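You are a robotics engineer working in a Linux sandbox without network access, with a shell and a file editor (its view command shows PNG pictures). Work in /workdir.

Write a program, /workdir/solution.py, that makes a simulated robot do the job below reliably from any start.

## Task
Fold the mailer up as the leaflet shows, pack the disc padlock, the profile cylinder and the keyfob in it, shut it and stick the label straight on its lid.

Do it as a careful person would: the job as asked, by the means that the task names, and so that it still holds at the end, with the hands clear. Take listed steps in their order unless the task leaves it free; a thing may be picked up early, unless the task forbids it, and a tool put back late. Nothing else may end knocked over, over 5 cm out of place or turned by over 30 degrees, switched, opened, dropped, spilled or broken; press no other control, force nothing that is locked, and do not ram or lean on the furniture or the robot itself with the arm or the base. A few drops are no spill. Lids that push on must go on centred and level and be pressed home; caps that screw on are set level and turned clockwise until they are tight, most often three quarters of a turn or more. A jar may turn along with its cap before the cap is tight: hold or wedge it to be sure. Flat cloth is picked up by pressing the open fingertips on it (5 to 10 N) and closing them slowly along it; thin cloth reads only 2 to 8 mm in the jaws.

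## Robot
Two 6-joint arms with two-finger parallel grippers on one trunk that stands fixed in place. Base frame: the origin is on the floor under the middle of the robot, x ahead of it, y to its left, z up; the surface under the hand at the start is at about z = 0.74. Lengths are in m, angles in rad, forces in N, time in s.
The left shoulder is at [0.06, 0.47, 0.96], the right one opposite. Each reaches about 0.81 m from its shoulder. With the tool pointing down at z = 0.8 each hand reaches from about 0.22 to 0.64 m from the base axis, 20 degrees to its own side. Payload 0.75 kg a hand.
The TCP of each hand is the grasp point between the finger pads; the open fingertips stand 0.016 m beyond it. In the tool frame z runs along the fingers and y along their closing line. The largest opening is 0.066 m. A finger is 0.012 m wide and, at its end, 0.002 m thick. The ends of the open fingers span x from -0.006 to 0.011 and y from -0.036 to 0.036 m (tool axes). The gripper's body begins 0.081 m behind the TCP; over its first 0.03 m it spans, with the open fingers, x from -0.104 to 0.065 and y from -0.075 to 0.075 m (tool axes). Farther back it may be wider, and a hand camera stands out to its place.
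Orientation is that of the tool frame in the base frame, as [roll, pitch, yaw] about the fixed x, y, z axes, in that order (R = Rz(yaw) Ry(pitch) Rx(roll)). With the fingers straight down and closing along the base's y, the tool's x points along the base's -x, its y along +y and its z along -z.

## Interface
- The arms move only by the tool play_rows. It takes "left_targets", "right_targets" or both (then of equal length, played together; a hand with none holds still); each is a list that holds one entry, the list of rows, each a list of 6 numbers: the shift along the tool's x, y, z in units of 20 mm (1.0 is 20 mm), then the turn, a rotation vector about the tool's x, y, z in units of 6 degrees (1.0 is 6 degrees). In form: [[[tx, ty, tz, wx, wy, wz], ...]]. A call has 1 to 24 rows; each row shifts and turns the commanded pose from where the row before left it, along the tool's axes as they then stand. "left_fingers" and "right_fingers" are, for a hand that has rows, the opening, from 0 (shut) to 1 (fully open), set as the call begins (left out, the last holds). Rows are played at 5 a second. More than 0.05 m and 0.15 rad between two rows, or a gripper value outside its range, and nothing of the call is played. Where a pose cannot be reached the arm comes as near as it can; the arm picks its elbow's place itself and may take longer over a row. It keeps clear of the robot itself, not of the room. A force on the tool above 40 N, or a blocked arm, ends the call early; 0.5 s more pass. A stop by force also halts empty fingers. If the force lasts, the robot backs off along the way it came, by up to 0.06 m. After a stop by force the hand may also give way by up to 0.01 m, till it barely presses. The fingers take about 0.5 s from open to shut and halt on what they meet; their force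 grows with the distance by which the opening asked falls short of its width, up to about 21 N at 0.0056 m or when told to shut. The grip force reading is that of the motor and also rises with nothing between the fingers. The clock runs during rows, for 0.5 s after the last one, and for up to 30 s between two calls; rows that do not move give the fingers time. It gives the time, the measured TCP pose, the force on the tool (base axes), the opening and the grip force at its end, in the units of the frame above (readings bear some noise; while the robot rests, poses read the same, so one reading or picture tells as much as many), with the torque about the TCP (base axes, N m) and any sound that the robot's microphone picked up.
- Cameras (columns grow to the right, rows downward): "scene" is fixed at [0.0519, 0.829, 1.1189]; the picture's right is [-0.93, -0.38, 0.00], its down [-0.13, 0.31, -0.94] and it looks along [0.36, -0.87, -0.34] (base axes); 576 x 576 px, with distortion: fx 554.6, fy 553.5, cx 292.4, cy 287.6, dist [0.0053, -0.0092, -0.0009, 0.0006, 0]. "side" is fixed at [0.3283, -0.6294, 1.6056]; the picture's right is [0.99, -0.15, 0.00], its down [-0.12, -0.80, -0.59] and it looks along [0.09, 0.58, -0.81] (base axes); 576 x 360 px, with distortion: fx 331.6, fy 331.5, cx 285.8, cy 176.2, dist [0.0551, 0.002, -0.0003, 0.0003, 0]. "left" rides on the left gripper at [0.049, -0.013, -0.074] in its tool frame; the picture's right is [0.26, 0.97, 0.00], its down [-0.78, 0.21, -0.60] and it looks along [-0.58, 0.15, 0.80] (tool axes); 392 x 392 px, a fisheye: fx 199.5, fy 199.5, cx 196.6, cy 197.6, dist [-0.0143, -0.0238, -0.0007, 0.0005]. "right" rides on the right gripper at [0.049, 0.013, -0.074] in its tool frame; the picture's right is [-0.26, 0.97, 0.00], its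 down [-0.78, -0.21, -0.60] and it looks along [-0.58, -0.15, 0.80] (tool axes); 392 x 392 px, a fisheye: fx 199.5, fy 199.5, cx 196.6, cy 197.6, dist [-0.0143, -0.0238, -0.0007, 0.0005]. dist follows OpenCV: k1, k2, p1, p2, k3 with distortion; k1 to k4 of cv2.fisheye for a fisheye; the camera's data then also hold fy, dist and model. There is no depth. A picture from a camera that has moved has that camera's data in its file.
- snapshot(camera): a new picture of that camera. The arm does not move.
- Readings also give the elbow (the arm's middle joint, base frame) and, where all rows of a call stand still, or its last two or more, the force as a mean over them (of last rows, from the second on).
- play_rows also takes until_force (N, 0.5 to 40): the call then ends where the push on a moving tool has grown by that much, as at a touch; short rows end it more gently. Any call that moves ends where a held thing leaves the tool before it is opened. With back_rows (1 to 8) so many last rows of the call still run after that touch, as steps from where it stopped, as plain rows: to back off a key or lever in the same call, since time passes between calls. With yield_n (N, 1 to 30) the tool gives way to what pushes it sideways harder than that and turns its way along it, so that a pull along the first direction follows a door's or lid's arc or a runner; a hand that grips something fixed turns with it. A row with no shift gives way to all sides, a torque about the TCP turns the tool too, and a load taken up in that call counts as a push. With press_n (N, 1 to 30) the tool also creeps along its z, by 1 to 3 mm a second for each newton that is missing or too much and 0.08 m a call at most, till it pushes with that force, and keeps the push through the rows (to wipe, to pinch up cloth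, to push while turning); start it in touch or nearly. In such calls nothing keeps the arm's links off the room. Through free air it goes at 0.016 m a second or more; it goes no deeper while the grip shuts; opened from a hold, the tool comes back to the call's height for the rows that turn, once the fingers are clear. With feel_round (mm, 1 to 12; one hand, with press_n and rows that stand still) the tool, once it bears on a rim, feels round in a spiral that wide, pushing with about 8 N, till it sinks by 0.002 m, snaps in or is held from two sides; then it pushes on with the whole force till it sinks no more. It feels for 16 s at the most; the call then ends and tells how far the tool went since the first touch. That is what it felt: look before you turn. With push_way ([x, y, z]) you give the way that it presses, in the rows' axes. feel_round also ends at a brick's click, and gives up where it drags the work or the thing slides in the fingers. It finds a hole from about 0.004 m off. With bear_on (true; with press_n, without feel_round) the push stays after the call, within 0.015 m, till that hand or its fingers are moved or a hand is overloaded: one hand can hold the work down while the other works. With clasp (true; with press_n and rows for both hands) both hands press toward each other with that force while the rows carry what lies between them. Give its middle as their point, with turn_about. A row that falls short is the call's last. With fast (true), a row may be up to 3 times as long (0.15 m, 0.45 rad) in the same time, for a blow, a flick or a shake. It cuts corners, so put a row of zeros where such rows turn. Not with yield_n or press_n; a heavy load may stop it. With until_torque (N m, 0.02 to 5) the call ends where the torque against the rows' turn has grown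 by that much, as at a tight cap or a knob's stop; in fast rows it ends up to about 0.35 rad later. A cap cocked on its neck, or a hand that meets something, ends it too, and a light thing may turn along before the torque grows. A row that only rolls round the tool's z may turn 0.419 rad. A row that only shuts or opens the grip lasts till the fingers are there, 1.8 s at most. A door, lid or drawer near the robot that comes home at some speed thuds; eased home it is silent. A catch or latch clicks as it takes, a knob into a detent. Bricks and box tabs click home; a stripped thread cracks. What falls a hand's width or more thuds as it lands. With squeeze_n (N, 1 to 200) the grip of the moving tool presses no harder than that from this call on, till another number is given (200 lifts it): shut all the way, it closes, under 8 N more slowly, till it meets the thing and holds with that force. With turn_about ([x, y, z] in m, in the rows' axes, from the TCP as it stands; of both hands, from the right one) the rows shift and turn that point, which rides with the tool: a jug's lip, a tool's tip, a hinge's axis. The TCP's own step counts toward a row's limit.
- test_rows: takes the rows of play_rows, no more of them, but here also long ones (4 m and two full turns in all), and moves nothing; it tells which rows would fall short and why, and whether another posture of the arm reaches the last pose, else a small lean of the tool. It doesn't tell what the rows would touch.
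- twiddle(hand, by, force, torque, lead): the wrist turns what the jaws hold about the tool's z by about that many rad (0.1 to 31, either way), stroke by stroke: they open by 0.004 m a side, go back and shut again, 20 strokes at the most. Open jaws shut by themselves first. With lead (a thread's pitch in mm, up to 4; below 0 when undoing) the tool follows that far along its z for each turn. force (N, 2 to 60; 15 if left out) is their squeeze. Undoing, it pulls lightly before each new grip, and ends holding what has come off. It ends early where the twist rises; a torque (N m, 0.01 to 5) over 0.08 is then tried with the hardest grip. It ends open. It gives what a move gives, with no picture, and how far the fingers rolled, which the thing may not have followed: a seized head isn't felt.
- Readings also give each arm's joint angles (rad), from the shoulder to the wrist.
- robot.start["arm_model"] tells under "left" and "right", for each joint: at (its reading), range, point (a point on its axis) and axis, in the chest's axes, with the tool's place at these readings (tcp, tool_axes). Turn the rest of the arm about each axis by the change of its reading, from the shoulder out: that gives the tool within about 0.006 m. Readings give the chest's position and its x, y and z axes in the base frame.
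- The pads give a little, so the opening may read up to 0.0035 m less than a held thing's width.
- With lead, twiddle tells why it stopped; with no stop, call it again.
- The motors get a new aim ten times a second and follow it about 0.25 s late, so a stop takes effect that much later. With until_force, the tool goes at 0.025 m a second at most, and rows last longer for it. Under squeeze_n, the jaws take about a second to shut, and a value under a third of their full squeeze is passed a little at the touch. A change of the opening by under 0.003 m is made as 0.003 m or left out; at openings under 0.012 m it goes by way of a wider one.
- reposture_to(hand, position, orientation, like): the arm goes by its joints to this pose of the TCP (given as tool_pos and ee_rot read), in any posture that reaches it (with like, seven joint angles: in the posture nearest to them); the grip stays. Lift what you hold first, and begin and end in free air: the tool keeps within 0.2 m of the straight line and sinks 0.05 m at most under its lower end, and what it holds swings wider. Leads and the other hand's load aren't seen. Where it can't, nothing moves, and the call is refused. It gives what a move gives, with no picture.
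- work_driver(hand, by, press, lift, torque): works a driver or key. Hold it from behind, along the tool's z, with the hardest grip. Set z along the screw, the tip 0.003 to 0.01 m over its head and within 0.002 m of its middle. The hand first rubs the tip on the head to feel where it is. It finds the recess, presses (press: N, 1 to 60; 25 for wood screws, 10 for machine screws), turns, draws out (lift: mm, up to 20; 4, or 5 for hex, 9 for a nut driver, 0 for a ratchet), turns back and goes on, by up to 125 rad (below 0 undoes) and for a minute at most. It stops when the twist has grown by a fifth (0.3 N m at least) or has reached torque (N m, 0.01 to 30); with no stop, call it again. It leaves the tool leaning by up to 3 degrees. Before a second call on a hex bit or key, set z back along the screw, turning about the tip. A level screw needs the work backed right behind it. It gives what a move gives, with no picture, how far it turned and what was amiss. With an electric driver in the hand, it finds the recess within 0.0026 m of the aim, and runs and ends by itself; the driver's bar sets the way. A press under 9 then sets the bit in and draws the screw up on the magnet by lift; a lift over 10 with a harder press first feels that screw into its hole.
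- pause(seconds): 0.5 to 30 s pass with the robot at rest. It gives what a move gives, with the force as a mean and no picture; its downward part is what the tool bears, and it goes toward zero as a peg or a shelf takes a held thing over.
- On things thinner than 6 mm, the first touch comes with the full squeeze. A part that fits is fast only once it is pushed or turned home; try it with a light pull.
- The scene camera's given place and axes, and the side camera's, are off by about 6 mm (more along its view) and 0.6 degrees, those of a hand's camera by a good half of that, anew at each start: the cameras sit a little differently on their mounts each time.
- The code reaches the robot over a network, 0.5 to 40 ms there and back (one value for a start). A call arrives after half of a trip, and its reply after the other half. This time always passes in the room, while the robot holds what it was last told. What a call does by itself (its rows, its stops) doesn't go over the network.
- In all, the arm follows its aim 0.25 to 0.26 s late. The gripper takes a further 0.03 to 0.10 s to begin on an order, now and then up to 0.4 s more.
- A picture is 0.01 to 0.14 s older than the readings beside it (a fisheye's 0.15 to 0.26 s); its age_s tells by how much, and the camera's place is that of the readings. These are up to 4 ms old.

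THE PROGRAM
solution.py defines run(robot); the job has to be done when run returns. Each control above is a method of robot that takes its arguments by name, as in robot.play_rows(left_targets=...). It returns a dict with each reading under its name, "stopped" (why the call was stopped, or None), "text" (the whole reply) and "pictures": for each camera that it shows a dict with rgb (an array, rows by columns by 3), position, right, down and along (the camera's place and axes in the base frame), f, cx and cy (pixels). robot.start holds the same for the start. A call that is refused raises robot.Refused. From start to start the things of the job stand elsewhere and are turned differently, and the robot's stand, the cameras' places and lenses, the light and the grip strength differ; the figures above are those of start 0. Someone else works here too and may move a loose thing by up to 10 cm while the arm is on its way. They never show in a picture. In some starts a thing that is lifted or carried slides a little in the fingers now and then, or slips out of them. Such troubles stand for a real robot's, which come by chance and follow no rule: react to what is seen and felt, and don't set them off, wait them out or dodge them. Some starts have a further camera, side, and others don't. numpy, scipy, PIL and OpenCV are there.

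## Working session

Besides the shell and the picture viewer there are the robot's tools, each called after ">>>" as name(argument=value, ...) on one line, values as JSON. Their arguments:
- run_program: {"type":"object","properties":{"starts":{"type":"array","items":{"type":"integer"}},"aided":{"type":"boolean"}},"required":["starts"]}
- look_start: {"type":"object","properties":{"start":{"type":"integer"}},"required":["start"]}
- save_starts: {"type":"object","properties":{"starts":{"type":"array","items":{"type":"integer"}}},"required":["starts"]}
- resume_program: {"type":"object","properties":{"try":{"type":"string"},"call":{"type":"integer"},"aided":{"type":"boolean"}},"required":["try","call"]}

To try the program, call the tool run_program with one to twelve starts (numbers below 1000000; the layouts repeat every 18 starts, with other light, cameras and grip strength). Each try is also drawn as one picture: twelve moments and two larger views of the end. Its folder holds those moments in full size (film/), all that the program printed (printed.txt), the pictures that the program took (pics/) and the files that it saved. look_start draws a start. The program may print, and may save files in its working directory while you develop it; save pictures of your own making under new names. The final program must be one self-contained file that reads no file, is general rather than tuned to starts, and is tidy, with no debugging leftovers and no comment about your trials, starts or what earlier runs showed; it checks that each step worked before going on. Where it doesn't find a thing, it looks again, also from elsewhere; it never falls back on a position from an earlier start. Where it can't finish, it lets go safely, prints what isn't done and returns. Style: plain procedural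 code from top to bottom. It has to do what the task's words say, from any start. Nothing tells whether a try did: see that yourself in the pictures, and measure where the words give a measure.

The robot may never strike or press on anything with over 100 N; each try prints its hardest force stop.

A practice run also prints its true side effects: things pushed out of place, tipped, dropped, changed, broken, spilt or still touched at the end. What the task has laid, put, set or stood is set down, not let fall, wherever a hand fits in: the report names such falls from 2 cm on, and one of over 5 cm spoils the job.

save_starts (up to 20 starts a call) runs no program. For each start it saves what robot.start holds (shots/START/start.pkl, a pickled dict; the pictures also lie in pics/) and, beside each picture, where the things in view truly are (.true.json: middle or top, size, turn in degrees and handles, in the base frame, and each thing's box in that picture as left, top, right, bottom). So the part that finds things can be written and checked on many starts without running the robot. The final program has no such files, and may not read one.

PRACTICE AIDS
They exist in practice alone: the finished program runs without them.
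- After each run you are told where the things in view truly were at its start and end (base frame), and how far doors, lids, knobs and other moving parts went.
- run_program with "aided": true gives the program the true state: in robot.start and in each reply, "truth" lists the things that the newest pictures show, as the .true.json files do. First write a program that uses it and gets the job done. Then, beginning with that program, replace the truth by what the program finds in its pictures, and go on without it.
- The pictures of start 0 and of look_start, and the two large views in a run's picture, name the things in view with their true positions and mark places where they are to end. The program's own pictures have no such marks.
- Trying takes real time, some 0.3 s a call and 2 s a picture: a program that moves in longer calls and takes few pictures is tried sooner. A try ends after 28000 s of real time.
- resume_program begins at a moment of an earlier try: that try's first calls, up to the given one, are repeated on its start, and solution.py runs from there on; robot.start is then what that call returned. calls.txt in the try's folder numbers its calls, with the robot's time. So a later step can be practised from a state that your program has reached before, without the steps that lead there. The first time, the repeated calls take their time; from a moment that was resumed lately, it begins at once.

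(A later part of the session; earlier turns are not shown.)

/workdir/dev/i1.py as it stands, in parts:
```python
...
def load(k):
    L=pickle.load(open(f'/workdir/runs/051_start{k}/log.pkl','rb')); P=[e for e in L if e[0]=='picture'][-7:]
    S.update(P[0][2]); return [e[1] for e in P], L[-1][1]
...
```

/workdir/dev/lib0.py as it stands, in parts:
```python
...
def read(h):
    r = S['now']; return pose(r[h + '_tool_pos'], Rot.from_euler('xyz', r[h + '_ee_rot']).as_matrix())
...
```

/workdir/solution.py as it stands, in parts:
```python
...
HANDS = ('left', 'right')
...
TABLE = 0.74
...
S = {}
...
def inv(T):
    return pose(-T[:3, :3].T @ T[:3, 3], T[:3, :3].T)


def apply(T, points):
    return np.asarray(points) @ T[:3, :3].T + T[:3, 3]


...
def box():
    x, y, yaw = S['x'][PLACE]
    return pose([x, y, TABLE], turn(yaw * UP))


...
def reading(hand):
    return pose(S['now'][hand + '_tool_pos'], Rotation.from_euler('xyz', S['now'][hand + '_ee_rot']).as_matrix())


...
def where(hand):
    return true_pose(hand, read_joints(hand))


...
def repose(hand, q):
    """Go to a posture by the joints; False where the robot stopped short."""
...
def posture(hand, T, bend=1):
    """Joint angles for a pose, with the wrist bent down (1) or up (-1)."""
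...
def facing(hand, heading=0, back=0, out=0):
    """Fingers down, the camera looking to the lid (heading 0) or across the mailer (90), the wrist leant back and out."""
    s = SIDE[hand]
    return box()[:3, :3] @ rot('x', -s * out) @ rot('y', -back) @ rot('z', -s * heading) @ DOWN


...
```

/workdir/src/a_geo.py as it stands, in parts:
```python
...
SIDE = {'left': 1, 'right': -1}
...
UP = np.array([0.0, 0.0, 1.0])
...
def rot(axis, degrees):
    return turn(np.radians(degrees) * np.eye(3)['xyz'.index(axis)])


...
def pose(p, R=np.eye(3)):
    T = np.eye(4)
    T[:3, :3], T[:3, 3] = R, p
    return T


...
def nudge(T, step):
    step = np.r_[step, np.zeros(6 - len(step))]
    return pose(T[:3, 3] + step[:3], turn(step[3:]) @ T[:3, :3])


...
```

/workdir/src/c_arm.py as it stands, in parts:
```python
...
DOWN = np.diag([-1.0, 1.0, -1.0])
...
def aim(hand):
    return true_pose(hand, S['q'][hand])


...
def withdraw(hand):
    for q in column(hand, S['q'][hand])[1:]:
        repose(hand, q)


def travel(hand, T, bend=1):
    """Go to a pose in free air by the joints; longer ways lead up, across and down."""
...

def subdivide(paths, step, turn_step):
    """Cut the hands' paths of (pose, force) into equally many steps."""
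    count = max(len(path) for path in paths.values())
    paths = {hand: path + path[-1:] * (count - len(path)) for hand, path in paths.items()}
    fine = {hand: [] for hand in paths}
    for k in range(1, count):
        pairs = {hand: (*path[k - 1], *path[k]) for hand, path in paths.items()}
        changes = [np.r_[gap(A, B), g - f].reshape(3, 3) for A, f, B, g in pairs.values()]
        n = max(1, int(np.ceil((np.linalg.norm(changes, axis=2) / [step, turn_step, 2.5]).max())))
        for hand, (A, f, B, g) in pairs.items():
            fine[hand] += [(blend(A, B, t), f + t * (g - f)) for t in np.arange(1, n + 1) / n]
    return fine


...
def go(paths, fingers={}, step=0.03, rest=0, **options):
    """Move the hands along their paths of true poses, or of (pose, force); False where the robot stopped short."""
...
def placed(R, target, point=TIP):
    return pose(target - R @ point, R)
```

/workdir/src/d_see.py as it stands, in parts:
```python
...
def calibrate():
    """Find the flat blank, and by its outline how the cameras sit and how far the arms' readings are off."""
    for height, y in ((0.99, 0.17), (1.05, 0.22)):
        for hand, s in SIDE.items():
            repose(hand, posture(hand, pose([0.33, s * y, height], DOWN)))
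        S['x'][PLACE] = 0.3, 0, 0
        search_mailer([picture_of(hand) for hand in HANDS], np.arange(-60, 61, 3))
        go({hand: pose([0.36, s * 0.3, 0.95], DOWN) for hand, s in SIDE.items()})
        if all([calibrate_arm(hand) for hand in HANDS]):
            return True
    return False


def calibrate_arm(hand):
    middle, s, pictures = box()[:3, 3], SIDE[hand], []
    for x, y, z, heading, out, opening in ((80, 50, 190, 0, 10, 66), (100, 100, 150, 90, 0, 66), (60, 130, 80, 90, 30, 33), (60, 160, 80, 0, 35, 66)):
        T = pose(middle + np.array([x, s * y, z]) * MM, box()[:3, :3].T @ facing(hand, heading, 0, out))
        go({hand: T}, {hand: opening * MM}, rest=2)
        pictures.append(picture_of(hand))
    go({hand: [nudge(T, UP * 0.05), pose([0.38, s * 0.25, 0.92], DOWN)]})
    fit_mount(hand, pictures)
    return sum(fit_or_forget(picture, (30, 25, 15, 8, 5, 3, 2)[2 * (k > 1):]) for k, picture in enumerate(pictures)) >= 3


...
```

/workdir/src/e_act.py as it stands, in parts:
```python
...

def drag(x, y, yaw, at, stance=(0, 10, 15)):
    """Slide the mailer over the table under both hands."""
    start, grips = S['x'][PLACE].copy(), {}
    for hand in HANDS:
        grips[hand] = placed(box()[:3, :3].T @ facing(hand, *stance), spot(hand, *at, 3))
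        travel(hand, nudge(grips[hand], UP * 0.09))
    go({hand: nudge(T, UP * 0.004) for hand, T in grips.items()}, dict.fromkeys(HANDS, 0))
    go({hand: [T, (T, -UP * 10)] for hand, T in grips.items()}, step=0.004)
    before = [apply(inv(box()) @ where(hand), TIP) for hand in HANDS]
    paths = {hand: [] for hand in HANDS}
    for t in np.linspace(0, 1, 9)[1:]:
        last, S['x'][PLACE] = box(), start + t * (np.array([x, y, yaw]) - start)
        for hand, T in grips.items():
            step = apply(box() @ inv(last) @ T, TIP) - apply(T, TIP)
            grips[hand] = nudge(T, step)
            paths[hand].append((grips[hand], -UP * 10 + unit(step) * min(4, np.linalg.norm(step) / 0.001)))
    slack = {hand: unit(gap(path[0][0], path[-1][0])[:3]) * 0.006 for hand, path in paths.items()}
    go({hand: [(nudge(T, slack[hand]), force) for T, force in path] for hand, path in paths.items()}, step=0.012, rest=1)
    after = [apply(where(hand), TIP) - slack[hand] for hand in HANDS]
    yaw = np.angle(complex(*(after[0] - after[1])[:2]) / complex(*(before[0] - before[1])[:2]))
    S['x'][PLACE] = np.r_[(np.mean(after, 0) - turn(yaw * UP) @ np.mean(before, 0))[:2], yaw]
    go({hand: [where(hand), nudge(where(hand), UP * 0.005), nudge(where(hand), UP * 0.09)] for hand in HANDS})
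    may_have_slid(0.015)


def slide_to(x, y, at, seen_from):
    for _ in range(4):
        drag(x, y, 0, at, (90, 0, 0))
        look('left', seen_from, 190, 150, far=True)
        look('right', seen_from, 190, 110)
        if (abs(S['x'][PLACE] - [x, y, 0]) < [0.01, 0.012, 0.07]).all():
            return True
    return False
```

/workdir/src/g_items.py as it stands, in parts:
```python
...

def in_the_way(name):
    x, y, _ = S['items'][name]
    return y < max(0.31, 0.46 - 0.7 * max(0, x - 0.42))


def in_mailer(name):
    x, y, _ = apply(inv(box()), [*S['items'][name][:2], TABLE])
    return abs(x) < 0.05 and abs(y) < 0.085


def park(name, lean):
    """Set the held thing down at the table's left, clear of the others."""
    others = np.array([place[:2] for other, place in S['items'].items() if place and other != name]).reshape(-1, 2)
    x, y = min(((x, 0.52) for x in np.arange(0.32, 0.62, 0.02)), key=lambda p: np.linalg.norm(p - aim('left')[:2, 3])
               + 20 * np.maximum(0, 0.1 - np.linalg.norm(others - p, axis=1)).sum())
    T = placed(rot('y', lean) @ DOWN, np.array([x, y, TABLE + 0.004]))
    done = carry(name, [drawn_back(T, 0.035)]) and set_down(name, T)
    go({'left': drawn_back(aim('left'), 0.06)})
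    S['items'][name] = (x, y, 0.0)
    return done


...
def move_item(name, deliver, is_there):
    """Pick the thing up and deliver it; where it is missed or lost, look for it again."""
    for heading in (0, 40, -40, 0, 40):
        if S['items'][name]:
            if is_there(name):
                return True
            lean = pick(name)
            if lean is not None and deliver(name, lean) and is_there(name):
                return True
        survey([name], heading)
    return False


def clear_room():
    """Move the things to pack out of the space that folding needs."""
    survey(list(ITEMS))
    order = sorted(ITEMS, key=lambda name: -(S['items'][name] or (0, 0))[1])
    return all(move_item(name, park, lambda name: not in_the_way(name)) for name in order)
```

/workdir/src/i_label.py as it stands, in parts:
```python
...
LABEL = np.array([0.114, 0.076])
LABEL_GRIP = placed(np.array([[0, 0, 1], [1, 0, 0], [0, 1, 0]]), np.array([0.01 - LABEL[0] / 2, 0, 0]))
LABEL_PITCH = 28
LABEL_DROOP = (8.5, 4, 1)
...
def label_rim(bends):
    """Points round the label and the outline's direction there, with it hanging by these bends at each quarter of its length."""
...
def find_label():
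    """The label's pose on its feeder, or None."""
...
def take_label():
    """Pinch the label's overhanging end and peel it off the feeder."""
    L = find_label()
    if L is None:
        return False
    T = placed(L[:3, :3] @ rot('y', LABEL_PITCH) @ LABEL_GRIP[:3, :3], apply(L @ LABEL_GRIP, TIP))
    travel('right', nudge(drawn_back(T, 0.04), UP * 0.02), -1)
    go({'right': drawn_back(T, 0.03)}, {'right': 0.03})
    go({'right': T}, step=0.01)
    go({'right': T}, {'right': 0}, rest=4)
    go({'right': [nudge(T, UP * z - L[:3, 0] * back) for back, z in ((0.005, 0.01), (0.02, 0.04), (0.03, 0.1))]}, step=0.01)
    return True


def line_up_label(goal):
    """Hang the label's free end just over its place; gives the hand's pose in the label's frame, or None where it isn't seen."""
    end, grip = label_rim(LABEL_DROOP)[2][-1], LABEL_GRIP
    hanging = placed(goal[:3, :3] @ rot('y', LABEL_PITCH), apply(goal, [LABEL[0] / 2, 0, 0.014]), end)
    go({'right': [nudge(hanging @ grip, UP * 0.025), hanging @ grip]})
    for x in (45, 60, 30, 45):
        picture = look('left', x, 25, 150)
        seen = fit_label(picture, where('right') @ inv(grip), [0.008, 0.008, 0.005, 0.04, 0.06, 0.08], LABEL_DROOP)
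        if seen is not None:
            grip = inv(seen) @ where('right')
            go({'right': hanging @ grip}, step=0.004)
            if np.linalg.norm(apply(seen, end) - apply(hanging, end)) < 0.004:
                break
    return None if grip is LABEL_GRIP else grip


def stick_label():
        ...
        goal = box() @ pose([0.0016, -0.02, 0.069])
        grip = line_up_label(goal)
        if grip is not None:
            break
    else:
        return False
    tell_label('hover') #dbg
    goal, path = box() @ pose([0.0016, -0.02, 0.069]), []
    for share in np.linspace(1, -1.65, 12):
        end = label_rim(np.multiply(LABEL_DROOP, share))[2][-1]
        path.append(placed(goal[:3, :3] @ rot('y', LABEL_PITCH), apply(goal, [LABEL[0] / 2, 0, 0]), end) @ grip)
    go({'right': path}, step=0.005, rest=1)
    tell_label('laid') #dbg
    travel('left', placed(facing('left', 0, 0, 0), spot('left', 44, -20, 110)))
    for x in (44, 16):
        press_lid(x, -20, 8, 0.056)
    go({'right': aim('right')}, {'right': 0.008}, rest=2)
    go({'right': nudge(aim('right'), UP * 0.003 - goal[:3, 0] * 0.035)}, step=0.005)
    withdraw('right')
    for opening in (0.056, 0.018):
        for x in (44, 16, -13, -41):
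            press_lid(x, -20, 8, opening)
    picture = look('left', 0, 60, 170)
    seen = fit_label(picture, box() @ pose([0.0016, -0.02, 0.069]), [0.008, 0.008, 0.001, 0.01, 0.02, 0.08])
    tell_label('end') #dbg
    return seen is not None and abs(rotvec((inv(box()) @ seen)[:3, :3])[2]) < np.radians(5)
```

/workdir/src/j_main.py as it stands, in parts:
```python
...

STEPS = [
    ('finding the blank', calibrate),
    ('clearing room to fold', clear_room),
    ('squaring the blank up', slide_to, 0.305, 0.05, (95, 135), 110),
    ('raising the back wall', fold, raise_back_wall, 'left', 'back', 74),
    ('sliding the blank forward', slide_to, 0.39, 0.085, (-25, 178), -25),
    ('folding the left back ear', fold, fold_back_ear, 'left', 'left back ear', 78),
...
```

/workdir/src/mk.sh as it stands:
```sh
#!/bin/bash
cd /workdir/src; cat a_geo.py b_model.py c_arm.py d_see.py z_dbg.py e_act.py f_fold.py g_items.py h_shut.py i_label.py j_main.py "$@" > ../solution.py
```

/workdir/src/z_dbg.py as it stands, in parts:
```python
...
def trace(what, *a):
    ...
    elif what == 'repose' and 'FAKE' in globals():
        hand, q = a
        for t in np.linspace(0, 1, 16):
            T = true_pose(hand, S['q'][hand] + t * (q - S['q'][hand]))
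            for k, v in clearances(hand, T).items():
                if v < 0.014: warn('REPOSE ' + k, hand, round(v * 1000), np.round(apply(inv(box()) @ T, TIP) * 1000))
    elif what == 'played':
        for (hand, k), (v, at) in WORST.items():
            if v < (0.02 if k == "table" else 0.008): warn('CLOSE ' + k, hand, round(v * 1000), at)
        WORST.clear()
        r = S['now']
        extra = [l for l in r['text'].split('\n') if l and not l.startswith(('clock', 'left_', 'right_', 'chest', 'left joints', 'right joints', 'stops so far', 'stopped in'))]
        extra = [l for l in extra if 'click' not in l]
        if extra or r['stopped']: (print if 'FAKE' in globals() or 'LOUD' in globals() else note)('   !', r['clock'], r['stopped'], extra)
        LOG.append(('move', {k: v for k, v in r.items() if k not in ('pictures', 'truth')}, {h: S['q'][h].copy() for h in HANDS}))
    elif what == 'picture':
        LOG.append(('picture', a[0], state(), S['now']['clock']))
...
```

```bash
cd /workdir/src && python3 - <<'E'
def sub(f,a,b,n=1):
    s=open(f).read(); assert a in s,(f,a); open(f,'w').write(s.replace(a,b) if n==0 else s.replace(a,b,n))
sub('i_label.py','LABEL_PITCH = 28','LABEL_PITCH = 32')
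sub('i_label.py','''    for share in np.linspace(1, -1.65, 12):
        end = label_rim(np.multiply(LABEL_DROOP, share))[2][-1]
''','''    for bends in np.linspace(LABEL_DROOP, (-20, -12, 0), 12):
        end = label_rim(bends)[2][-1]
''')
sub('i_label.py',"go({'right': nudge(aim('right'), UP * 0.003 - goal[:3, 0] * 0.035)}, step=0.005)","go({'right': nudge(aim('right'), UP * 0.012 - goal[:3, 0] * 0.024)}, step=0.005)")
sub('c_arm.py','''def subdivide(''','''def stand_by(hand):
    travel(hand, pose([0.36, SIDE[hand] * 0.3, 1.0], DOWN))


def subdivide(''')
sub('i_label.py',"    withdraw('right')\n","    stand_by('right')\n")
sub('i_label.py','''    L = find_label()
''','''    stand_by('left')
    L = find_label()
''')
sub('g_items.py','''    for heading in (0, 40, -40, 0, 40):
''','''    stand_by('right')
    for heading in (0, 40, -40, 0, 40):
''')
E
./mk.sh; seq 0 17 | xargs -P2 -I{} sh -c 'python3 fake.py {} > /tmp/dry{}.txt 2>&1'; cat > ../dev/dry.py <<'E'
import re,collections,sys
R=collections.defaultdict(list)
for k in range(18):
    step=None
    for l in open(f'/tmp/dry{k}.txt'):
        if l.startswith('== step'): step=int(l.split()[2]); continue
        m=re.match(r'\s*[\d.]+ (CLOSE|REPOSE) (.*) (left|right) (-?\d+) ',l)
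        if m: R[step,m[1],m[2],m[3]].append((int(m[4]),k)); continue
        m=re.match(r'\s*[\d.]+ ([A-Z /]+) (left|right)',l)
        if m: R[step,m[1],'',m[2]].append((0,k))
        elif not l.startswith(('time','calls')): print(k,l.strip()[:200])
for key,v in sorted(R.items()):
    ks=sorted({k for _,k in v})
    if len(ks)<18 or sys.argv[1:]: print(*key,min(v)[0],{k:min(d for d,j in v if j==k) for k in ks} if len(ks)<9 else len(ks))
E
python3 ../dev/dry.py
```

```text
0 NEAR LIMIT/JUMP  right 0 {3: 0}
0 REPOSE other left 12 {4: 12}
0 REPOSE other right -4 {4: -4}
0 STRETCHED  right 0 {3: 0, 4: 0}
0 UNREACHABLE  right 0 {3: 0, 4: 0}
1 NEAR LIMIT/JUMP  left 0 {1: 0, 5: 0, 12: 0, 17: 0}
1 UNREACHABLE  left 0 {1: 0}
2 CLOSE other left -3 {4: 5, 5: -2, 14: -3}
2 CLOSE other right -7 {3: 3, 4: -7, 5: -6, 14: 1}
2 NEAR LIMIT/JUMP  right 0 {11: 0, 15: 0}
2 UNREACHABLE  right 0 {11: 0}
6 CLOSE feeder right 7 {17: 7}
7 CLOSE feeder right 7 {15: 7}
12 CLOSE feeder right 0 {15: 0}
15 CLOSE left wing left 2 17
15 CLOSE lid left 5 17
15 CLOSE tuck left 8 17
15 NEAR LIMIT/JUMP  left 0 {11: 0}
16 CLOSE lid left 6 16
16 NEAR LIMIT/JUMP  left 0 {12: 0}
16 REPOSE tuck left 9 16
19 CLOSE lid left 1 17
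19 CLOSE tuck left 2 17
20 CLOSE feeder right 2 17
20 NEAR LIMIT/JUMP  right 0 {9: 0}
20 REPOSE other right 13 16
20 REPOSE slab right 12 17
```

```bash
cd /workdir/src && python3 - <<'E'
import pickle,numpy as np
for k in range(18):
    s=pickle.load(open(f'/workdir/shots/{k}/start.pkl','rb')); print(k,*[np.round(s[h+'_tool_pos'],2).tolist()+[round(s[h+'_ee_rot'][2],1)] for h in ('left','right')],end=' | ' if k%2==0 else '\n')
E
for k in 1 11 15 9 12; do echo "-- $k"; grep -h "UNREACH\|LIMIT\|feeder" /tmp/dry$k.txt; done; grep feeder /tmp/dry17.txt; grep -A8 "step 20" /tmp/dry5.txt
```

```text
0 [0.41, 0.24, 1.01, 3.1] [0.33, -0.13, 1.0, -3.1] | 1 [0.4, 0.27, 1.04, 3.1] [0.33, -0.12, 1.03, -3.1]
2 [0.34, 0.24, 1.06, 3.1] [0.34, -0.08, 0.98, -3.1] | 3 [0.39, 0.36, 1.0, 3.1] [0.29, 0.01, 0.95, -3.1]
4 [0.32, 0.37, 1.01, 3.1] [0.29, 0.03, 0.97, -3.1] | 5 [0.4, 0.29, 1.01, 3.1] [0.28, -0.06, 0.95, -3.1]
6 [0.26, 0.12, 1.08, 3.1] [0.34, -0.08, 1.02, -3.1] | 7 [0.36, 0.27, 0.99, 3.1] [0.28, -0.07, 1.03, -3.1]
8 [0.42, 0.21, 0.98, 3.1] [0.33, -0.12, 1.04, -3.1] | 9 [0.44, 0.32, 1.01, -3.1] [0.28, -0.06, 1.06, -3.1]
10 [0.41, 0.43, 1.08, -3.1] [0.28, -0.05, 1.04, -3.1] | 11 [0.42, 0.33, 1.0, 3.1] [0.35, -0.03, 1.03, -3.1]
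12 [0.45, 0.29, 0.99, 3.1] [0.35, -0.05, 0.98, -3.1] | 13 [0.35, 0.23, 1.04, 3.1] [0.34, -0.09, 1.03, -3.1]
14 [0.24, 0.79, 0.97, -3.1] [0.35, -0.06, 0.99, -3.1] | 15 [0.39, 0.3, 1.06, 3.1] [0.35, -0.06, 1.0, -3.1]
16 [0.35, 0.32, 1.07, 3.1] [0.35, -0.04, 0.99, -3.1] | 17 [0.43, 0.31, 1.03, 3.1] [0.35, -0.02, 0.99, -3.1]
-- 1
   57.9 NEAR LIMIT/JUMP left [ 35. 535.  34.] [ 0.05  1.18  0.51 -0.08  1.63 -0.51] [-0.02  0.04 -0.07  0.01  0.05  0.07]
   57.9 UNREACHABLE left [ 30. 544.  34.] 0.0037 [ 0.03  1.22  0.41 -0.07  1.69 -0.44]
   65.7 UNREACHABLE left [  2. 588.  87.] 0.015 [-0.08  1.19  0.3  -0.03  1.85 -0.08]
   67.4 NEAR LIMIT/JUMP left [-20. 574.  68.] [-0.08  1.19  0.39 -0.03  1.87 -0.08] [-0.    0.03 -0.05 -0.    0.02 -0.  ]
   604.9 CLOSE feeder right 2 [ 197. -506.   80.]
-- 11
   66.3 NEAR LIMIT/JUMP right [  94. -135.   65.] [ 0.77  1.17  0.4  -0.    1.57 -0.8 ] [-0.   -0.05  0.19  0.   -0.14  0.  ]
   66.3 UNREACHABLE right [  95. -135.    7.] 0.015 [ 0.77  1.22  0.45 -0.    1.45 -0.8 ]
   460.0 NEAR LIMIT/JUMP left [287. 241.  22.] [0.15 1.16 0.6  0.24 1.22 2.16] [ 0.    0.02 -0.02 -0.   -0.    0.  ]
   605.4 CLOSE feeder right 2 [ 145. -390.   80.]
-- 15
   84.0 NEAR LIMIT/JUMP right [  95. -135.    7.] [ 0.79  1.16  0.63 -0.    1.36 -0.78] [-0.    0.04  0.01 -0.   -0.05  0.  ]
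   247.8 CLOSE feeder right 8 [ -15. -185.   36.]
   290.9 CLOSE feeder right 7 [ -15. -185.   33.]
   400.4 CLOSE feeder right 0 [ -38. -228.   56.]
   613.0 CLOSE feeder right 2 [ -13. -345.   80.]
-- 9
   613.1 CLOSE feeder right 2 [  35. -428.   80.]
   613.1 NEAR LIMIT/JUMP right [   8. -386.  175.] [ 0.41 -0.16  2.64 -0.23 -0.35  1.74] [ 0.18  0.02 -0.02  0.47  0.06 -0.32]
-- 12
   54.8 NEAR LIMIT/JUMP left [403.  39.   8.] [ 0.38  1.17  0.65  0.04  0.96 -2.52] [ 0.    0.03 -0.03 -0.    0.01  0.  ]
   483.2 NEAR LIMIT/JUMP left [294. 325.  22.] [0.01 1.16 0.6  0.26 1.25 2.02] [ 0.    0.02 -0.01  0.   -0.    0.  ]
   605.5 CLOSE feeder right 2 [  61. -411.   80.]
   191.0 CLOSE feeder right 7 [  88. -171.   71.]
   602.2 CLOSE feeder right 2 [  78. -348.   80.]
== step 20
   594.4 CLOSE feeder right 2 [  22. -426.   80.]
   617.3 REPOSE slab right 12 [-66. -20.  97.]
   617.3 REPOSE other right 13 [-65. -17. 165.]
time 655.4 retries []
calls 792 time 655.4
```

```bash
cd /workdir/src && python3 - <<'E'
def sub(f,a,b,n=1):
    s=open(f).read(); assert a in s,(f,a); open(f,'w').write(s.replace(a,b) if n==0 else s.replace(a,b,n))
sub('d_see.py','''        for hand, s in SIDE.items():
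            repose(hand, posture(hand, pose([0.33, s * y, height], DOWN)))''','''        for hand in sorted(HANDS, key=lambda hand: SIDE[hand] * reading(hand)[1, 3]):
            repose(hand, posture(hand, pose([0.33, SIDE[hand] * y, height], DOWN)))''')
sub('d_see.py','''    middle, s, pictures = box()[:3, 3], SIDE[hand], []
''','''    middle, s, pictures = box()[:3, 3], SIDE[hand], []
    middle[1] = s * max(s * middle[1], -0.07)
''')
sub('g_items.py','''def in_the_way(name):
    x, y, _ = S['items'][name]
    return y < max(0.31, 0.46 - 0.7 * max(0, x - 0.42))
''','''def out_of_the_way(x, y):
    return y > max(0.31, 0.46 - 0.7 * max(0, x - 0.42))
''')
sub('g_items.py','''def in_mailer(name):
    x, y, _ = apply(inv(box()), [*S['items'][name][:2], TABLE])
    return abs(x) < 0.05 and abs(y) < 0.085
''','''def in_mailer(x, y):
    return (abs(apply(inv(box()), [x, y, TABLE])[:2]) < [0.05, 0.085]).all()
''')
sub('g_items.py','''    x, y = min(((x, 0.52) for x in np.arange(0.32, 0.62, 0.02)), key=lambda p: np.linalg.norm(p - aim('left')[:2, 3])
               + 20 * np.maximum(0, 0.1 - np.linalg.norm(others - p, axis=1)).sum())
''','''    spots = [(x, y) for x in np.arange(0.32, 0.55, 0.02) for y in np.arange(0.4, 0.55, 0.02) if out_of_the_way(x, y - 0.045)]
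    x, y = min(spots, key=lambda p: np.linalg.norm(p - aim('left')[:2, 3])
               + 20 * np.maximum(0, 0.11 - np.linalg.norm(others - p, axis=1)).sum())
''')
sub('g_items.py',"is_there(name)","is_there(*S['items'][name][:2])",0)
sub('g_items.py',"lambda name: not in_the_way(name)","out_of_the_way")
sub('e_act.py','''def drag(x, y, yaw, at, stance=(0, 10, 15)):''','''def drag(x, y, at, out):''')
sub('e_act.py',"facing(hand, *stance)","facing(hand, 90, 0, out)")
sub('e_act.py',"np.array([x, y, yaw]) - start","np.array([x, y, 0]) - start")
sub('e_act.py',"def slide_to(x, y, at, seen_from):","def slide_to(x, y, at, out, seen_from):")
sub('e_act.py',"drag(x, y, 0, at, (90, 0, 0))","drag(x, y, at, out)")
sub('j_main.py',"(95, 135), 110","(95, 135), 10, 110")
sub('j_main.py',"(-25, 178), -25","(-25, 178), 0, -25")
sub('i_label.py',"grip = inv(seen) @ where('right')","grip = inv(seen) @ aim('right')")
sub('i_label.py',"(0.03, 0.1))]","(0.03, 0.09))]")
sub('i_label.py',"    stand_by('right')\n","    go({'right': nudge(aim('right'), [0.02, -0.2, 0.06])})\n")
E
./mk.sh; for y in 0.085 0.11; do sed -i "s/slide_to, 0.39, 0.[0-9]*,/slide_to, 0.39, $y,/" ../solution.py; echo "-- $y"; python3 fake.py 15 | grep -v "lid\|tuck\|wing\|wall" | tr '\n' ' ' | sed 's/== step/\n#/g' | grep -v '^# [0-9]* $'; done
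```

```text
-- 0.085

# 7    243.1 CLOSE table left 20 [-76. 129.  44.]    247.1 CLOSE feeder right 8 [ -15. -185.   36.]    290.2 CLOSE feeder right 7 [ -15. -185.   33.] 
# 12    399.7 CLOSE feeder right 0 [ -38. -228.   56.]    401.2 CLOSE feeder right 2 [ -38. -228.   31.] 
# 20    611.9 CLOSE feeder right 2 [ -13. -345.   80.] time 674.2 retries [] calls 809 time 674.2 
-- 0.11

# 7    244.3 CLOSE table left 20 [-76. 129.  44.] 
# 12    400.7 CLOSE feeder right 1 [ -38. -228.   36.] 
# 20    613.5 CLOSE feeder right 2 [ -13. -370.   80.] time 676.0 retries [] calls 809 time 676.0 
```

```bash
cd /workdir/src && python3 - <<'E'
def sub(f,a,b,n=1):
    s=open(f).read(); assert a in s,(f,a); open(f,'w').write(s.replace(a,b) if n==0 else s.replace(a,b,n))
sub('e_act.py','''def drag(x, y, at, out):''','''def drag(place, at, out):''')
sub('e_act.py',"np.array([x, y, 0]) - start","place - start")
sub('e_act.py',"def slide_to(x, y, at, out, seen_from):","def slide_to(place, at, out, seen_from):")
sub('e_act.py',"drag(x, y, at, out)","drag(place, at, out)")
sub('e_act.py',"- [x, y, 0]) < [0.01, 0.012, 0.07]","- place) < [0.01, 0.012, 0.06]")
sub('j_main.py',"0.305, 0.05, ","(0.305, 0.05, 0), ")
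sub('j_main.py',"0.39, 0.085, ","(0.39, 0.095, -0.09), ")
sub('z_dbg.py','0.02 if k == "table" else','0.02 if k == "table" else 0.03 if k == "feeder" else')
E
./mk.sh; for p in "0.39, 0.095, -0.09" "0.385, 0.1, -0.14"; do sed -i "s/slide_to, (0.3[89][^)]*)/slide_to, ($p)/" ../solution.py; echo "-- $p"; python3 fake.py 15 | grep -v "lid\|tuck\|wing\|wall" | tr '\n' ' ' | sed 's/== step/\n#/g' | grep -v '^# [0-9]* $'; done
```

```text
-- 0.39, 0.095, -0.09

# 0    28.4 CLOSE feeder right 14 [ -29. -152.   66.] 
# 3    126.1 CLOSE feeder right 30 [ -15. -164.   15.]    170.1 CLOSE feeder right 30 [ -15. -164.   11.] 
# 5    184.6 CLOSE feeder right 27 [ -15. -178.   36.]    200.5 CLOSE feeder right 26 [ -15. -189.   55.] 
# 7    243.9 CLOSE table left 20 [-76. 129.  44.]    247.9 CLOSE feeder right 23 [ -15. -185.   36.]    290.8 CLOSE feeder right 23 [ -15. -185.   33.] 
# 12    399.9 CLOSE feeder right 16 [ -38. -228.   36.]    401.4 CLOSE feeder right 16 [ -38. -228.   31.] 
# 20    608.9 CLOSE feeder right 9 [  15. -353.   79.]    635.8 CLOSE slab right 7 [-66. -20.  97.] time 675.8 retries [] calls 809 time 675.8 
-- 0.385, 0.1, -0.14

# 0    28.4 CLOSE feeder right 14 [ -29. -152.   66.] 
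# 3    126.1 CLOSE feeder right 30 [ -15. -164.   15.]    170.1 CLOSE feeder right 30 [ -15. -164.   11.] 
# 6    207.8 CLOSE feeder right 24 [  88. -171.   71.] 
# 7    244.3 CLOSE table left 20 [-76. 129.  44.] 
# 12    402.0 CLOSE feeder right 22 [ -38. -228.   26.]    406.9 NEAR LIMIT/JUMP right [ -38. -200.   56.] [ 0.86  0.38  2.13  1.25  0.22 -0.15] [ 0.03 -0.02 -0.04 -0.45 -0.04  0.47] 
# 19    577.5 NEAR LIMIT/JUMP right [ 35. -60. 224.] [ 0.92  0.39  1.76 -0.71 -0.23 -0.13] [ 0.03 -0.    0.04  0.42  0.   -0.49] 
# 20    609.9 CLOSE feeder right 9 [  38. -356.   79.]    619.0 NEAR LIMIT/JUMP right [-42. -20.  87.] [ 1.4   1.15  0.71  2.1  -1.39  0.23] [ 0.  0. -0. -0.  0.  0.]    633.8 NEAR LIMIT/JUMP right [-42. -20.  85.] [ 1.4   1.16  0.7   2.1  -1.39  0.23] [0. 0. 0. 0. 0. 0.]    636.6 CLOSE slab right 1 [-66. -20.  97.] time 676.6 retries [] calls 803 time 676.6 
```

```bash
cd /workdir/src && python3 - <<'E'
def sub(f,a,b,n=1):
    s=open(f).read(); assert a in s,(f,a); open(f,'w').write(s.replace(a,b) if n==0 else s.replace(a,b,n))
sub('j_main.py','''STEPS = [''','''def slide_forward():
    """Make room in front of the blank; turn it away from the feeder where that stands close."""
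    label = find_label()
    x, y, _ = apply(label, [-LABEL[0] / 2, LABEL[1] / 2, 0]) if label is not None else (0, 0, 0)
    return slide_to((0.39, 0.095, -0.09) if x < 0.425 and y > -0.265 else (0.39, 0.085, 0), (-25, 178), 0, -25)


STEPS = [''')
sub('j_main.py',"slide_to, (0.39, 0.095, -0.09), (-25, 178), 0, -25)","slide_forward)")
sub('i_label.py',"placed(np.array([[0, 0, 1]","placed(rot('z', 15) @ np.array([[0, 0, 1]")
sub('i_label.py',"UP * 0.012 - goal[:3, 0] * 0.024","UP * 0.015 - goal[:3, 0] * 0.022")
sub('z_dbg.py','0.03 if k == "feeder"','0.012 if k == "feeder"')
E
./mk.sh; seq 0 17 | xargs -P2 -I{} sh -c 'python3 fake.py {} > /tmp/dry{}.txt 2>&1'; python3 ../dev/dry.py
```

```text
1 NEAR LIMIT/JUMP  left 0 {5: 0, 12: 0, 17: 0}
6 CLOSE feeder right 7 {17: 7}
15 CLOSE left wing left 2 17
15 CLOSE lid left 5 17
15 CLOSE tuck left 8 17
15 NEAR LIMIT/JUMP  left 0 {11: 0}
16 CLOSE lid left 6 17
16 NEAR LIMIT/JUMP  left 0 {12: 0}
16 REPOSE tuck left 9 17
```

>>> run_program(starts=[1,15,3], aided=true)

```text
start 1: the program ran to its end; ended at 240 s after 195 calls; force stops 4, the hardest at 40 N; side effects: none; picture: runs/058_start1/film.png
truly, at the start (base frame, m): mailer middle [0.328, 0.007, 0.741], turned -119.0 degrees; disc padlock middle [0.646, 0.17, 0.749], turned 54.0 degrees; mailer inside top [0.332, 0.005, 0.743], turned -119.0 degrees; profile cylinder middle [0.367, 0.352, 0.748], turned 133.0 degrees; keyfob middle [0.605, 0.354, 0.748], turned -87.0 degrees; label middle [0.628, -0.393, 0.815], turned -56.0 degrees; mailer right back ear middle [0.35, -0.15, 0.741], turned to 0.0 degrees (shut 90.0, open 0.0); mailer right outer wall middle [0.263, -0.114, 0.741], turned to 0.0 degrees (shut 90.0, open 0.0);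 mailer right wall top middle [0.245, -0.146, 0.741], turned to 0.0 degrees (shut 90.0, open 0.0); mailer back wall middle [0.412, -0.039, 0.741], turned to -0.0 degrees (shut 90.0, open 0.0); mailer right inner wall middle [0.228, -0.178, 0.741], turned to 0.0 degrees (shut 90.0, open 0.0); mailer left inner wall middle [0.429, 0.191, 0.741], turned to 0.0 degrees (shut 90.0, open 0.0); mailer right lid wing middle [0.439, -0.186, 0.741], turned to 0.0 degrees (shut 90.0, open 0.0); mailer left wall top middle [0.411, 0.16, 0.741], turned to 0.0 degrees (shut 90.0, open 0.0); mailer right front ear middle [0.185, -0.061, 0.741], turned to -0.0 degrees (shut 90.0, open 0.0); mailer lid middle [0.494, -0.083, 0.741], turned to -0.0 degrees (shut 90.0, open 0.0)
truly, at the end (base frame, m): mailer middle [0.328, 0.007, 0.741], turned -119.0 degrees; disc padlock middle [0.646, 0.17, 0.749], turned 54.0 degrees; mailer inside top [0.332, 0.005, 0.743], turned -119.0 degrees; profile cylinder middle [0.366, 0.519, 0.748], turned 0.0 degrees; keyfob middle [0.605, 0.354, 0.748], turned -87.0 degrees; label middle [0.628, -0.393, 0.815], turned -56.0 degrees; mailer right lid wing middle [0.439, -0.186, 0.741], turned to 0.0 degrees (shut 90.0, open 0.0); mailer right back ear middle [0.35, -0.15, 0.741], turned to 0.0 degrees (shut 90.0, open 0.0); mailer right inner wall middle [0.228, -0.178, 0.741], turned to 0.0 degrees (shut 90.0, open 0.0); mailer right wall top middle [0.245, -0.146, 0.741], turned to 0.0 degrees (shut 90.0, open 0.0); mailer right outer wall middle [0.263, -0.114, 0.741], turned to 0.0 degrees (shut 90.0, open 0.0); mailer lid middle [0.494, -0.083, 0.741], turned to -0.0 degrees (shut 90.0, open 0.0); label feeder middle [0.65, -0.379, 0.777],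 turned -56.0 degrees; mailer back wall middle [0.412, -0.039, 0.741], turned to -0.0 degrees (shut 90.0, open 0.0); mailer tuck flap middle [0.573, -0.126, 0.741], turned to -0.0 degrees (shut 90.0, open 0.0); mailer left inner wall middle [0.429, 0.191, 0.741], turned to 0.0 degrees (shut 90.0, open 0.0)
truly, parts that move: mailer right back ear turns from 90 (shut) to 0 (open) degrees: 0 at the start, 0 to 0 on the way, 0 at the end; mailer right outer wall turns from 90 (shut) to 0 (open) degrees: 0 at the start, 0 to 0 on the way, 0 at the end; mailer right wall top turns from 90 (shut) to 0 (open) degrees: 0 at the start, 0 to 0 on the way, 0 at the end; mailer back wall turns from 90 (shut) to 0 (open) degrees: -0 at the start, -0 to -0 on the way, -0 at the end; mailer right inner wall turns from 90 (shut) to 0 (open) degrees: 0 at the start, 0 to 0 on the way, 0 at the end; mailer left inner wall turns from 90 (shut) to 0 (open) degrees: 0 at the start, 0 to 0 on the way, 0 at the end; mailer right lid wing turns from 90 (shut) to 0 (open) degrees: 0 at the start, 0 to 0 on the way, 0 at the end; mailer left wall top turns from 90 (shut) to 0 (open) degrees: 0 at the start, 0 to 0 on the way, 0 at the end
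   91.0 NEAR LIMIT/JUMP left [202. 293.  16.] [ 0.52  1.16  0.62 -0.12  1.07 -2.54] [-0.    0.02 -0.02  0.    0.   -0.  ]
   121.3 NEAR LIMIT/JUMP left [204. 294.  10.] [ 0.51  1.17  0.61 -0.11  1.06 -2.58] [-0.    0.02 -0.02  0.    0.   -0.  ]
   154.5 NEAR LIMIT/JUMP left [202. 293.  16.] [ 0.52  1.16  0.62 -0.12  1.07 -2.54] [-0.    0.02 -0.02  0.    0.   -0.  ]
   183.4 NEAR LIMIT/JUMP left [202. 293.  16.] [ 0.52  1.16  0.62 -0.12  1.07 -2.54] [-0.    0.02 -0.02  0.    0.   -0.  ]
   213.6 NEAR LIMIT/JUMP left [202. 293.  16.] [ 0.52  1.16  0.62 -0.12  1.07 -2.54] [-0.    0.02 -0.02  0.    0.   -0.  ]
Stopped at clearing room to fold: it did not work. Not done: clearing room to fold, squaring the blank up, raising the back wall, sliding the blank forward, folding the left back ear, folding the right back ear, raising the front wall, folding the left front ear, folding the right front ear, lifting the left side, locking the left side, lifting the right side, locking the right side, packing the profile cylinder, packing the keyfob, packing the disc padlock, folding the right wing, folding the left wing, shutting the lid, sticking the label on.
time 240.5 retries []

start 15: the program ran to its end; ended at 1083 s after 786 calls; force stops 0; side effects: none; picture: runs/058_start15/film.png
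truly, at the start (base frame, m): mailer middle [0.323, 0.012, 0.741], turned -58.0 degrees; disc padlock middle [0.505, 0.297, 0.749], turned 32.0 degrees; mailer inside top [0.326, 0.014, 0.743], turned -58.0 degrees; profile cylinder middle [0.255, 0.37, 0.748], turned -112.0 degrees; keyfob middle [0.628, 0.254, 0.748], turned 68.0 degrees; label middle [0.419, -0.285, 0.815], turned -121.0 degrees; mailer right outer wall middle [0.395, -0.105, 0.741], turned to 0.0 degrees (shut 90.0, open 0.0); mailer right front ear middle [0.31, -0.146, 0.741], turned to -0.0 degrees (shut 90.0, open 0.0); mailer right wall top middle [0.414, -0.136, 0.741], turned to 0.0 degrees (shut 90.0, open 0.0); mailer front wall middle [0.242, -0.037, 0.741], turned to 0.0 degrees (shut 90.0, open 0.0); mailer right back ear middle [0.469, -0.047, 0.741], turned to 0.0 degrees (shut 90.0, open 0.0); mailer back wall middle [0.404, 0.062, 0.741], turned to -0.0 degrees (shut 90.0, open 0.0); mailer right inner wall middle [0.433, -0.167, 0.741], turned to 0.0 degrees (shut 90.0, open 0.0); mailer left lid wing middle [0.423, 0.211, 0.741], turned to 0.0 degrees (shut 90.0, open 0.0); mailer left outer wall middle [0.251, 0.129, 0.741], turned to 0.0 degrees (shut 90.0, open 0.0); mailer right lid wing middle [0.545, 0.011, 0.741], turned to 0.0 degrees (shut 90.0, open 0.0)
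truly, at the end (base frame, m): mailer middle [0.384, 0.095, 0.741], turned -94.0 degrees; disc padlock middle [0.386, 0.096, 0.752], turned 83.0 degrees; mailer inside top [0.388, 0.095, 0.743], turned -94.0 degrees; profile cylinder middle [0.381, 0.04, 0.751], turned -4.0 degrees; keyfob middle [0.389, 0.155, 0.751], turned -6.0 degrees; label middle [0.419, -0.285, 0.815], turned -121.0 degrees; mailer tuck flap middle [0.445, 0.091, 0.958], turned to -0.1 degrees (shut 90.0, open 0.0); mailer right lid wing middle [0.414, 0.005, 0.869], turned to 100.1 degrees (shut 90.0, open 0.0); mailer left lid wing middle [0.452, 0.207, 0.869], turned to 4.3 degrees (shut 90.0, open 0.0); mailer right wall top middle [0.376, -0.005, 0.809], turned to 80.1 degrees (shut 90.0, open 0.0); mailer left wall top middle [0.391, 0.195, 0.809], turned to 80.7 degrees (shut 90.0, open 0.0); mailer lid middle [0.445, 0.091, 0.868], turned to 0.3 degrees (shut 90.0, open 0.0); mailer right outer wall middle [0.376, -0.008, 0.775], turned to 89.7 degrees (shut 90.0, open 0.0); mailer right inner wall middle [0.377, -0.001, 0.777], turned to 99.2 degrees (shut 90.0, open 0.0); mailer right front ear middle [0.343, -0.002, 0.774], turned to 89.6 degrees (shut 90.0, open 0.0); mailer right back ear middle [0.41, -0.007, 0.774], turned to 89.6 degrees (shut 90.0, open 0.0)
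truly, parts that move: mailer right outer wall turns from 90 (shut) to 0 (open) degrees: 0 at the start, -3.5 to 90.4 on the way, 89.7 at the end; mailer right front ear turns from 90 (shut) to 0 (open) degrees: -0 at the start, -24.5 to 160.4 on the way, 89.6 at the end; mailer right wall top turns from 90 (shut) to 0 (open) degrees: 0 at the start, -0.3 to 99.4 on the way, 80.1 at the end; mailer front wall turns from 90 (shut) to 0 (open) degrees: 0 at the start, 0 to 90.3 on the way, 89.8 at the end; mailer right back ear turns from 90 (shut) to 0 (open) degrees: 0 at the start, -18.6 to 161.4 on the way, 89.6 at the end; mailer back wall turns from 90 (shut) to 0 (open) degrees: -0 at the start, -0 to 90.9 on the way, 89.8 at the end; mailer right inner wall turns from 90 (shut) to 0 (open) degrees: 0 at the start, 0 to 110.8 on the way, 99.2 at the end; mailer left lid wing turns from 90 (shut) to 0 (open) degrees: 0 at the start, -26.6 to 50 on the way, 4.3 at the end
  poor 847.3 left 0.42 fit033
  poor 849.4 left 0.42 fit034
  other folds 1063.2 {'right wing': 0} 546.0
  poor 1073.0 left 0.48 fit039
  poor 1075.2 left 0.4 fit040
  poor 1077.5 left 0.2 fit041
Stopped at folding the right wing: the mailer is not seen in the shape it should have. Not done: folding the right wing, folding the left wing, shutting the lid, sticking the label on.
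time 1083.5 retries []

start 3: the program ran to its end; ended at 1096 s after 846 calls; force stops 11, the hardest at 54 N; side effects: none; picture: runs/058_start3/film.png
truly, at the start (base frame, m): mailer middle [0.271, 0.135, 0.741], turned -105.0 degrees; disc padlock middle [0.439, 0.44, 0.749], turned 42.0 degrees; mailer inside top [0.275, 0.134, 0.743], turned -105.0 degrees; profile cylinder middle [0.481, 0.286, 0.748], turned 109.0 degrees; keyfob middle [0.601, 0.202, 0.748], turned 162.0 degrees; label middle [0.533, -0.281, 0.815], turned -101.0 degrees; mailer right back ear middle [0.33, -0.012, 0.741], turned to 0.0 degrees (shut 90.0, open 0.0); mailer right outer wall middle [0.237, 0.003, 0.741], turned to 0.0 degrees (shut 90.0, open 0.0); mailer right wall top middle [0.227, -0.033, 0.741], turned to 0.0 degrees (shut 90.0, open 0.0); mailer right inner wall middle [0.218, -0.068, 0.741], turned to 0.0 degrees (shut 90.0, open 0.0); mailer back wall middle [0.363, 0.111, 0.741], turned to -0.0 degrees (shut 90.0, open 0.0); mailer right front ear middle [0.148, 0.036, 0.741], turned to -0.0 degrees (shut 90.0, open 0.0); mailer right lid wing middle [0.425, -0.026, 0.741], turned to 0.0 degrees (shut 90.0, open 0.0); mailer left inner wall middle [0.324, 0.339, 0.741], turned to 0.0 degrees (shut 90.0, open 0.0); mailer front wall middle [0.179, 0.159, 0.741], turned to 0.0 degrees (shut 90.0, open 0.0); mailer lid middle [0.454, 0.088, 0.741], turned to -0.0 degrees (shut 90.0, open 0.0)
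truly, at the end (base frame, m): mailer middle [0.416, 0.012, 0.741], turned -75.0 degrees; disc padlock middle [0.456, 0.482, 0.749], turned -90.0 degrees; mailer inside top [0.42, 0.013, 0.743], turned -75.0 degrees; profile cylinder middle [0.339, 0.521, 0.748], turned 0.0 degrees; keyfob middle [0.533, 0.54, 0.748], turned 0.0 degrees; label middle [0.533, -0.281, 0.815], turned -101.0 degrees; mailer left lid wing middle [0.454, 0.143, 0.869], turned to -0.0 degrees (shut 90.0, open 0.0); mailer right lid wing middle [0.516, -0.082, 0.869], turned to 0.1 degrees (shut 90.0, open 0.0); mailer tuck flap middle [0.491, 0.032, 0.958], turned to 0.0 degrees (shut 90.0, open 0.0); mailer left inner wall middle [0.369, 0.182, 0.793], turned to 62.3 degrees (shut 90.0, open 0.0); mailer lid middle [0.485, 0.031, 0.868], turned to 1.5 degrees (shut 90.0, open 0.0); mailer left front ear middle [0.341, 0.108, 0.779], turned to 61.4 degrees (shut 90.0, open 0.0); mailer right front ear middle [0.401, -0.096, 0.78], turned to 90.6 degrees (shut 90.0, open 0.0); mailer left wall top middle [0.371, 0.177, 0.759], turned to 10.5 degrees (shut 90.0, open 0.0); mailer left back ear middle [0.427, 0.112, 0.776], turned to 101.7 degrees (shut 90.0, open 0.0); mailer right back ear middle [0.478, -0.075, 0.776], turned to 89.2 degrees (shut 90.0, open 0.0)
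truly, parts that move: mailer right back ear turns from 90 (shut) to 0 (open) degrees: 0 at the start, -15.3 to 164.2 on the way, 89.2 at the end; mailer right outer wall turns from 90 (shut) to 0 (open) degrees: 0 at the start, -2.7 to 2.1 on the way, 0 at the end; mailer right wall top turns from 90 (shut) to 0 (open) degrees: 0 at the start, -0.1 to 3 on the way, 0.2 at the end; mailer right inner wall turns from 90 (shut) to 0 (open) degrees: 0 at the start, 0 to 1 on the way, 0.6 at the end; mailer back wall turns from 90 (shut) to 0 (open) degrees: -0 at the start, -0 to 92.2 on the way, 84.6 at the end; mailer right front ear turns from 90 (shut) to 0 (open) degrees: -0 at the start, -19 to 162.1 on the way, 90.6 at the end; mailer right lid wing turns from 90 (shut) to 0 (open) degrees: 0 at the start, 0 to 0.1 on the way, 0.1 at the end; mailer left inner wall turns from 90 (shut) to 0 (open) degrees: 0 at the start, 0 to 123.1 on the way, 62.3 at the end
   145.2 UNREACHABLE left [284. 155.  68.] 0.0021 [ 0.42  0.75  1.25  0.11  0.87 -3.09]
   147.7 NEAR LIMIT/JUMP left [298. 151.  24.] [ 0.43  0.88  1.17  0.11  0.82 -3.09] [ 0.    0.02 -0.01  0.   -0.01  0.  ]
  poor 829.5 left 0.36 fit030
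  poor 831.7 left 0.27 fit031
  poor 918.5 left 0.41 fit034
  other folds 1000.5 {'left outer wall': 40, 'left wall top': 4, 'left inner wall': 8} 266.0
  other folds 1081.6 {'left outer wall': 40, 'left wall top': 4, 'left inner wall': 8} 142.0
Stopped at locking the left side: it did not work. Not done: locking the left side, lifting the right side, locking the right side, packing the profile cylinder, packing the keyfob, packing the disc padlock, folding the right wing, folding the left wing, shutting the lid, sticking the label on.
time 1096.4 retries []
```

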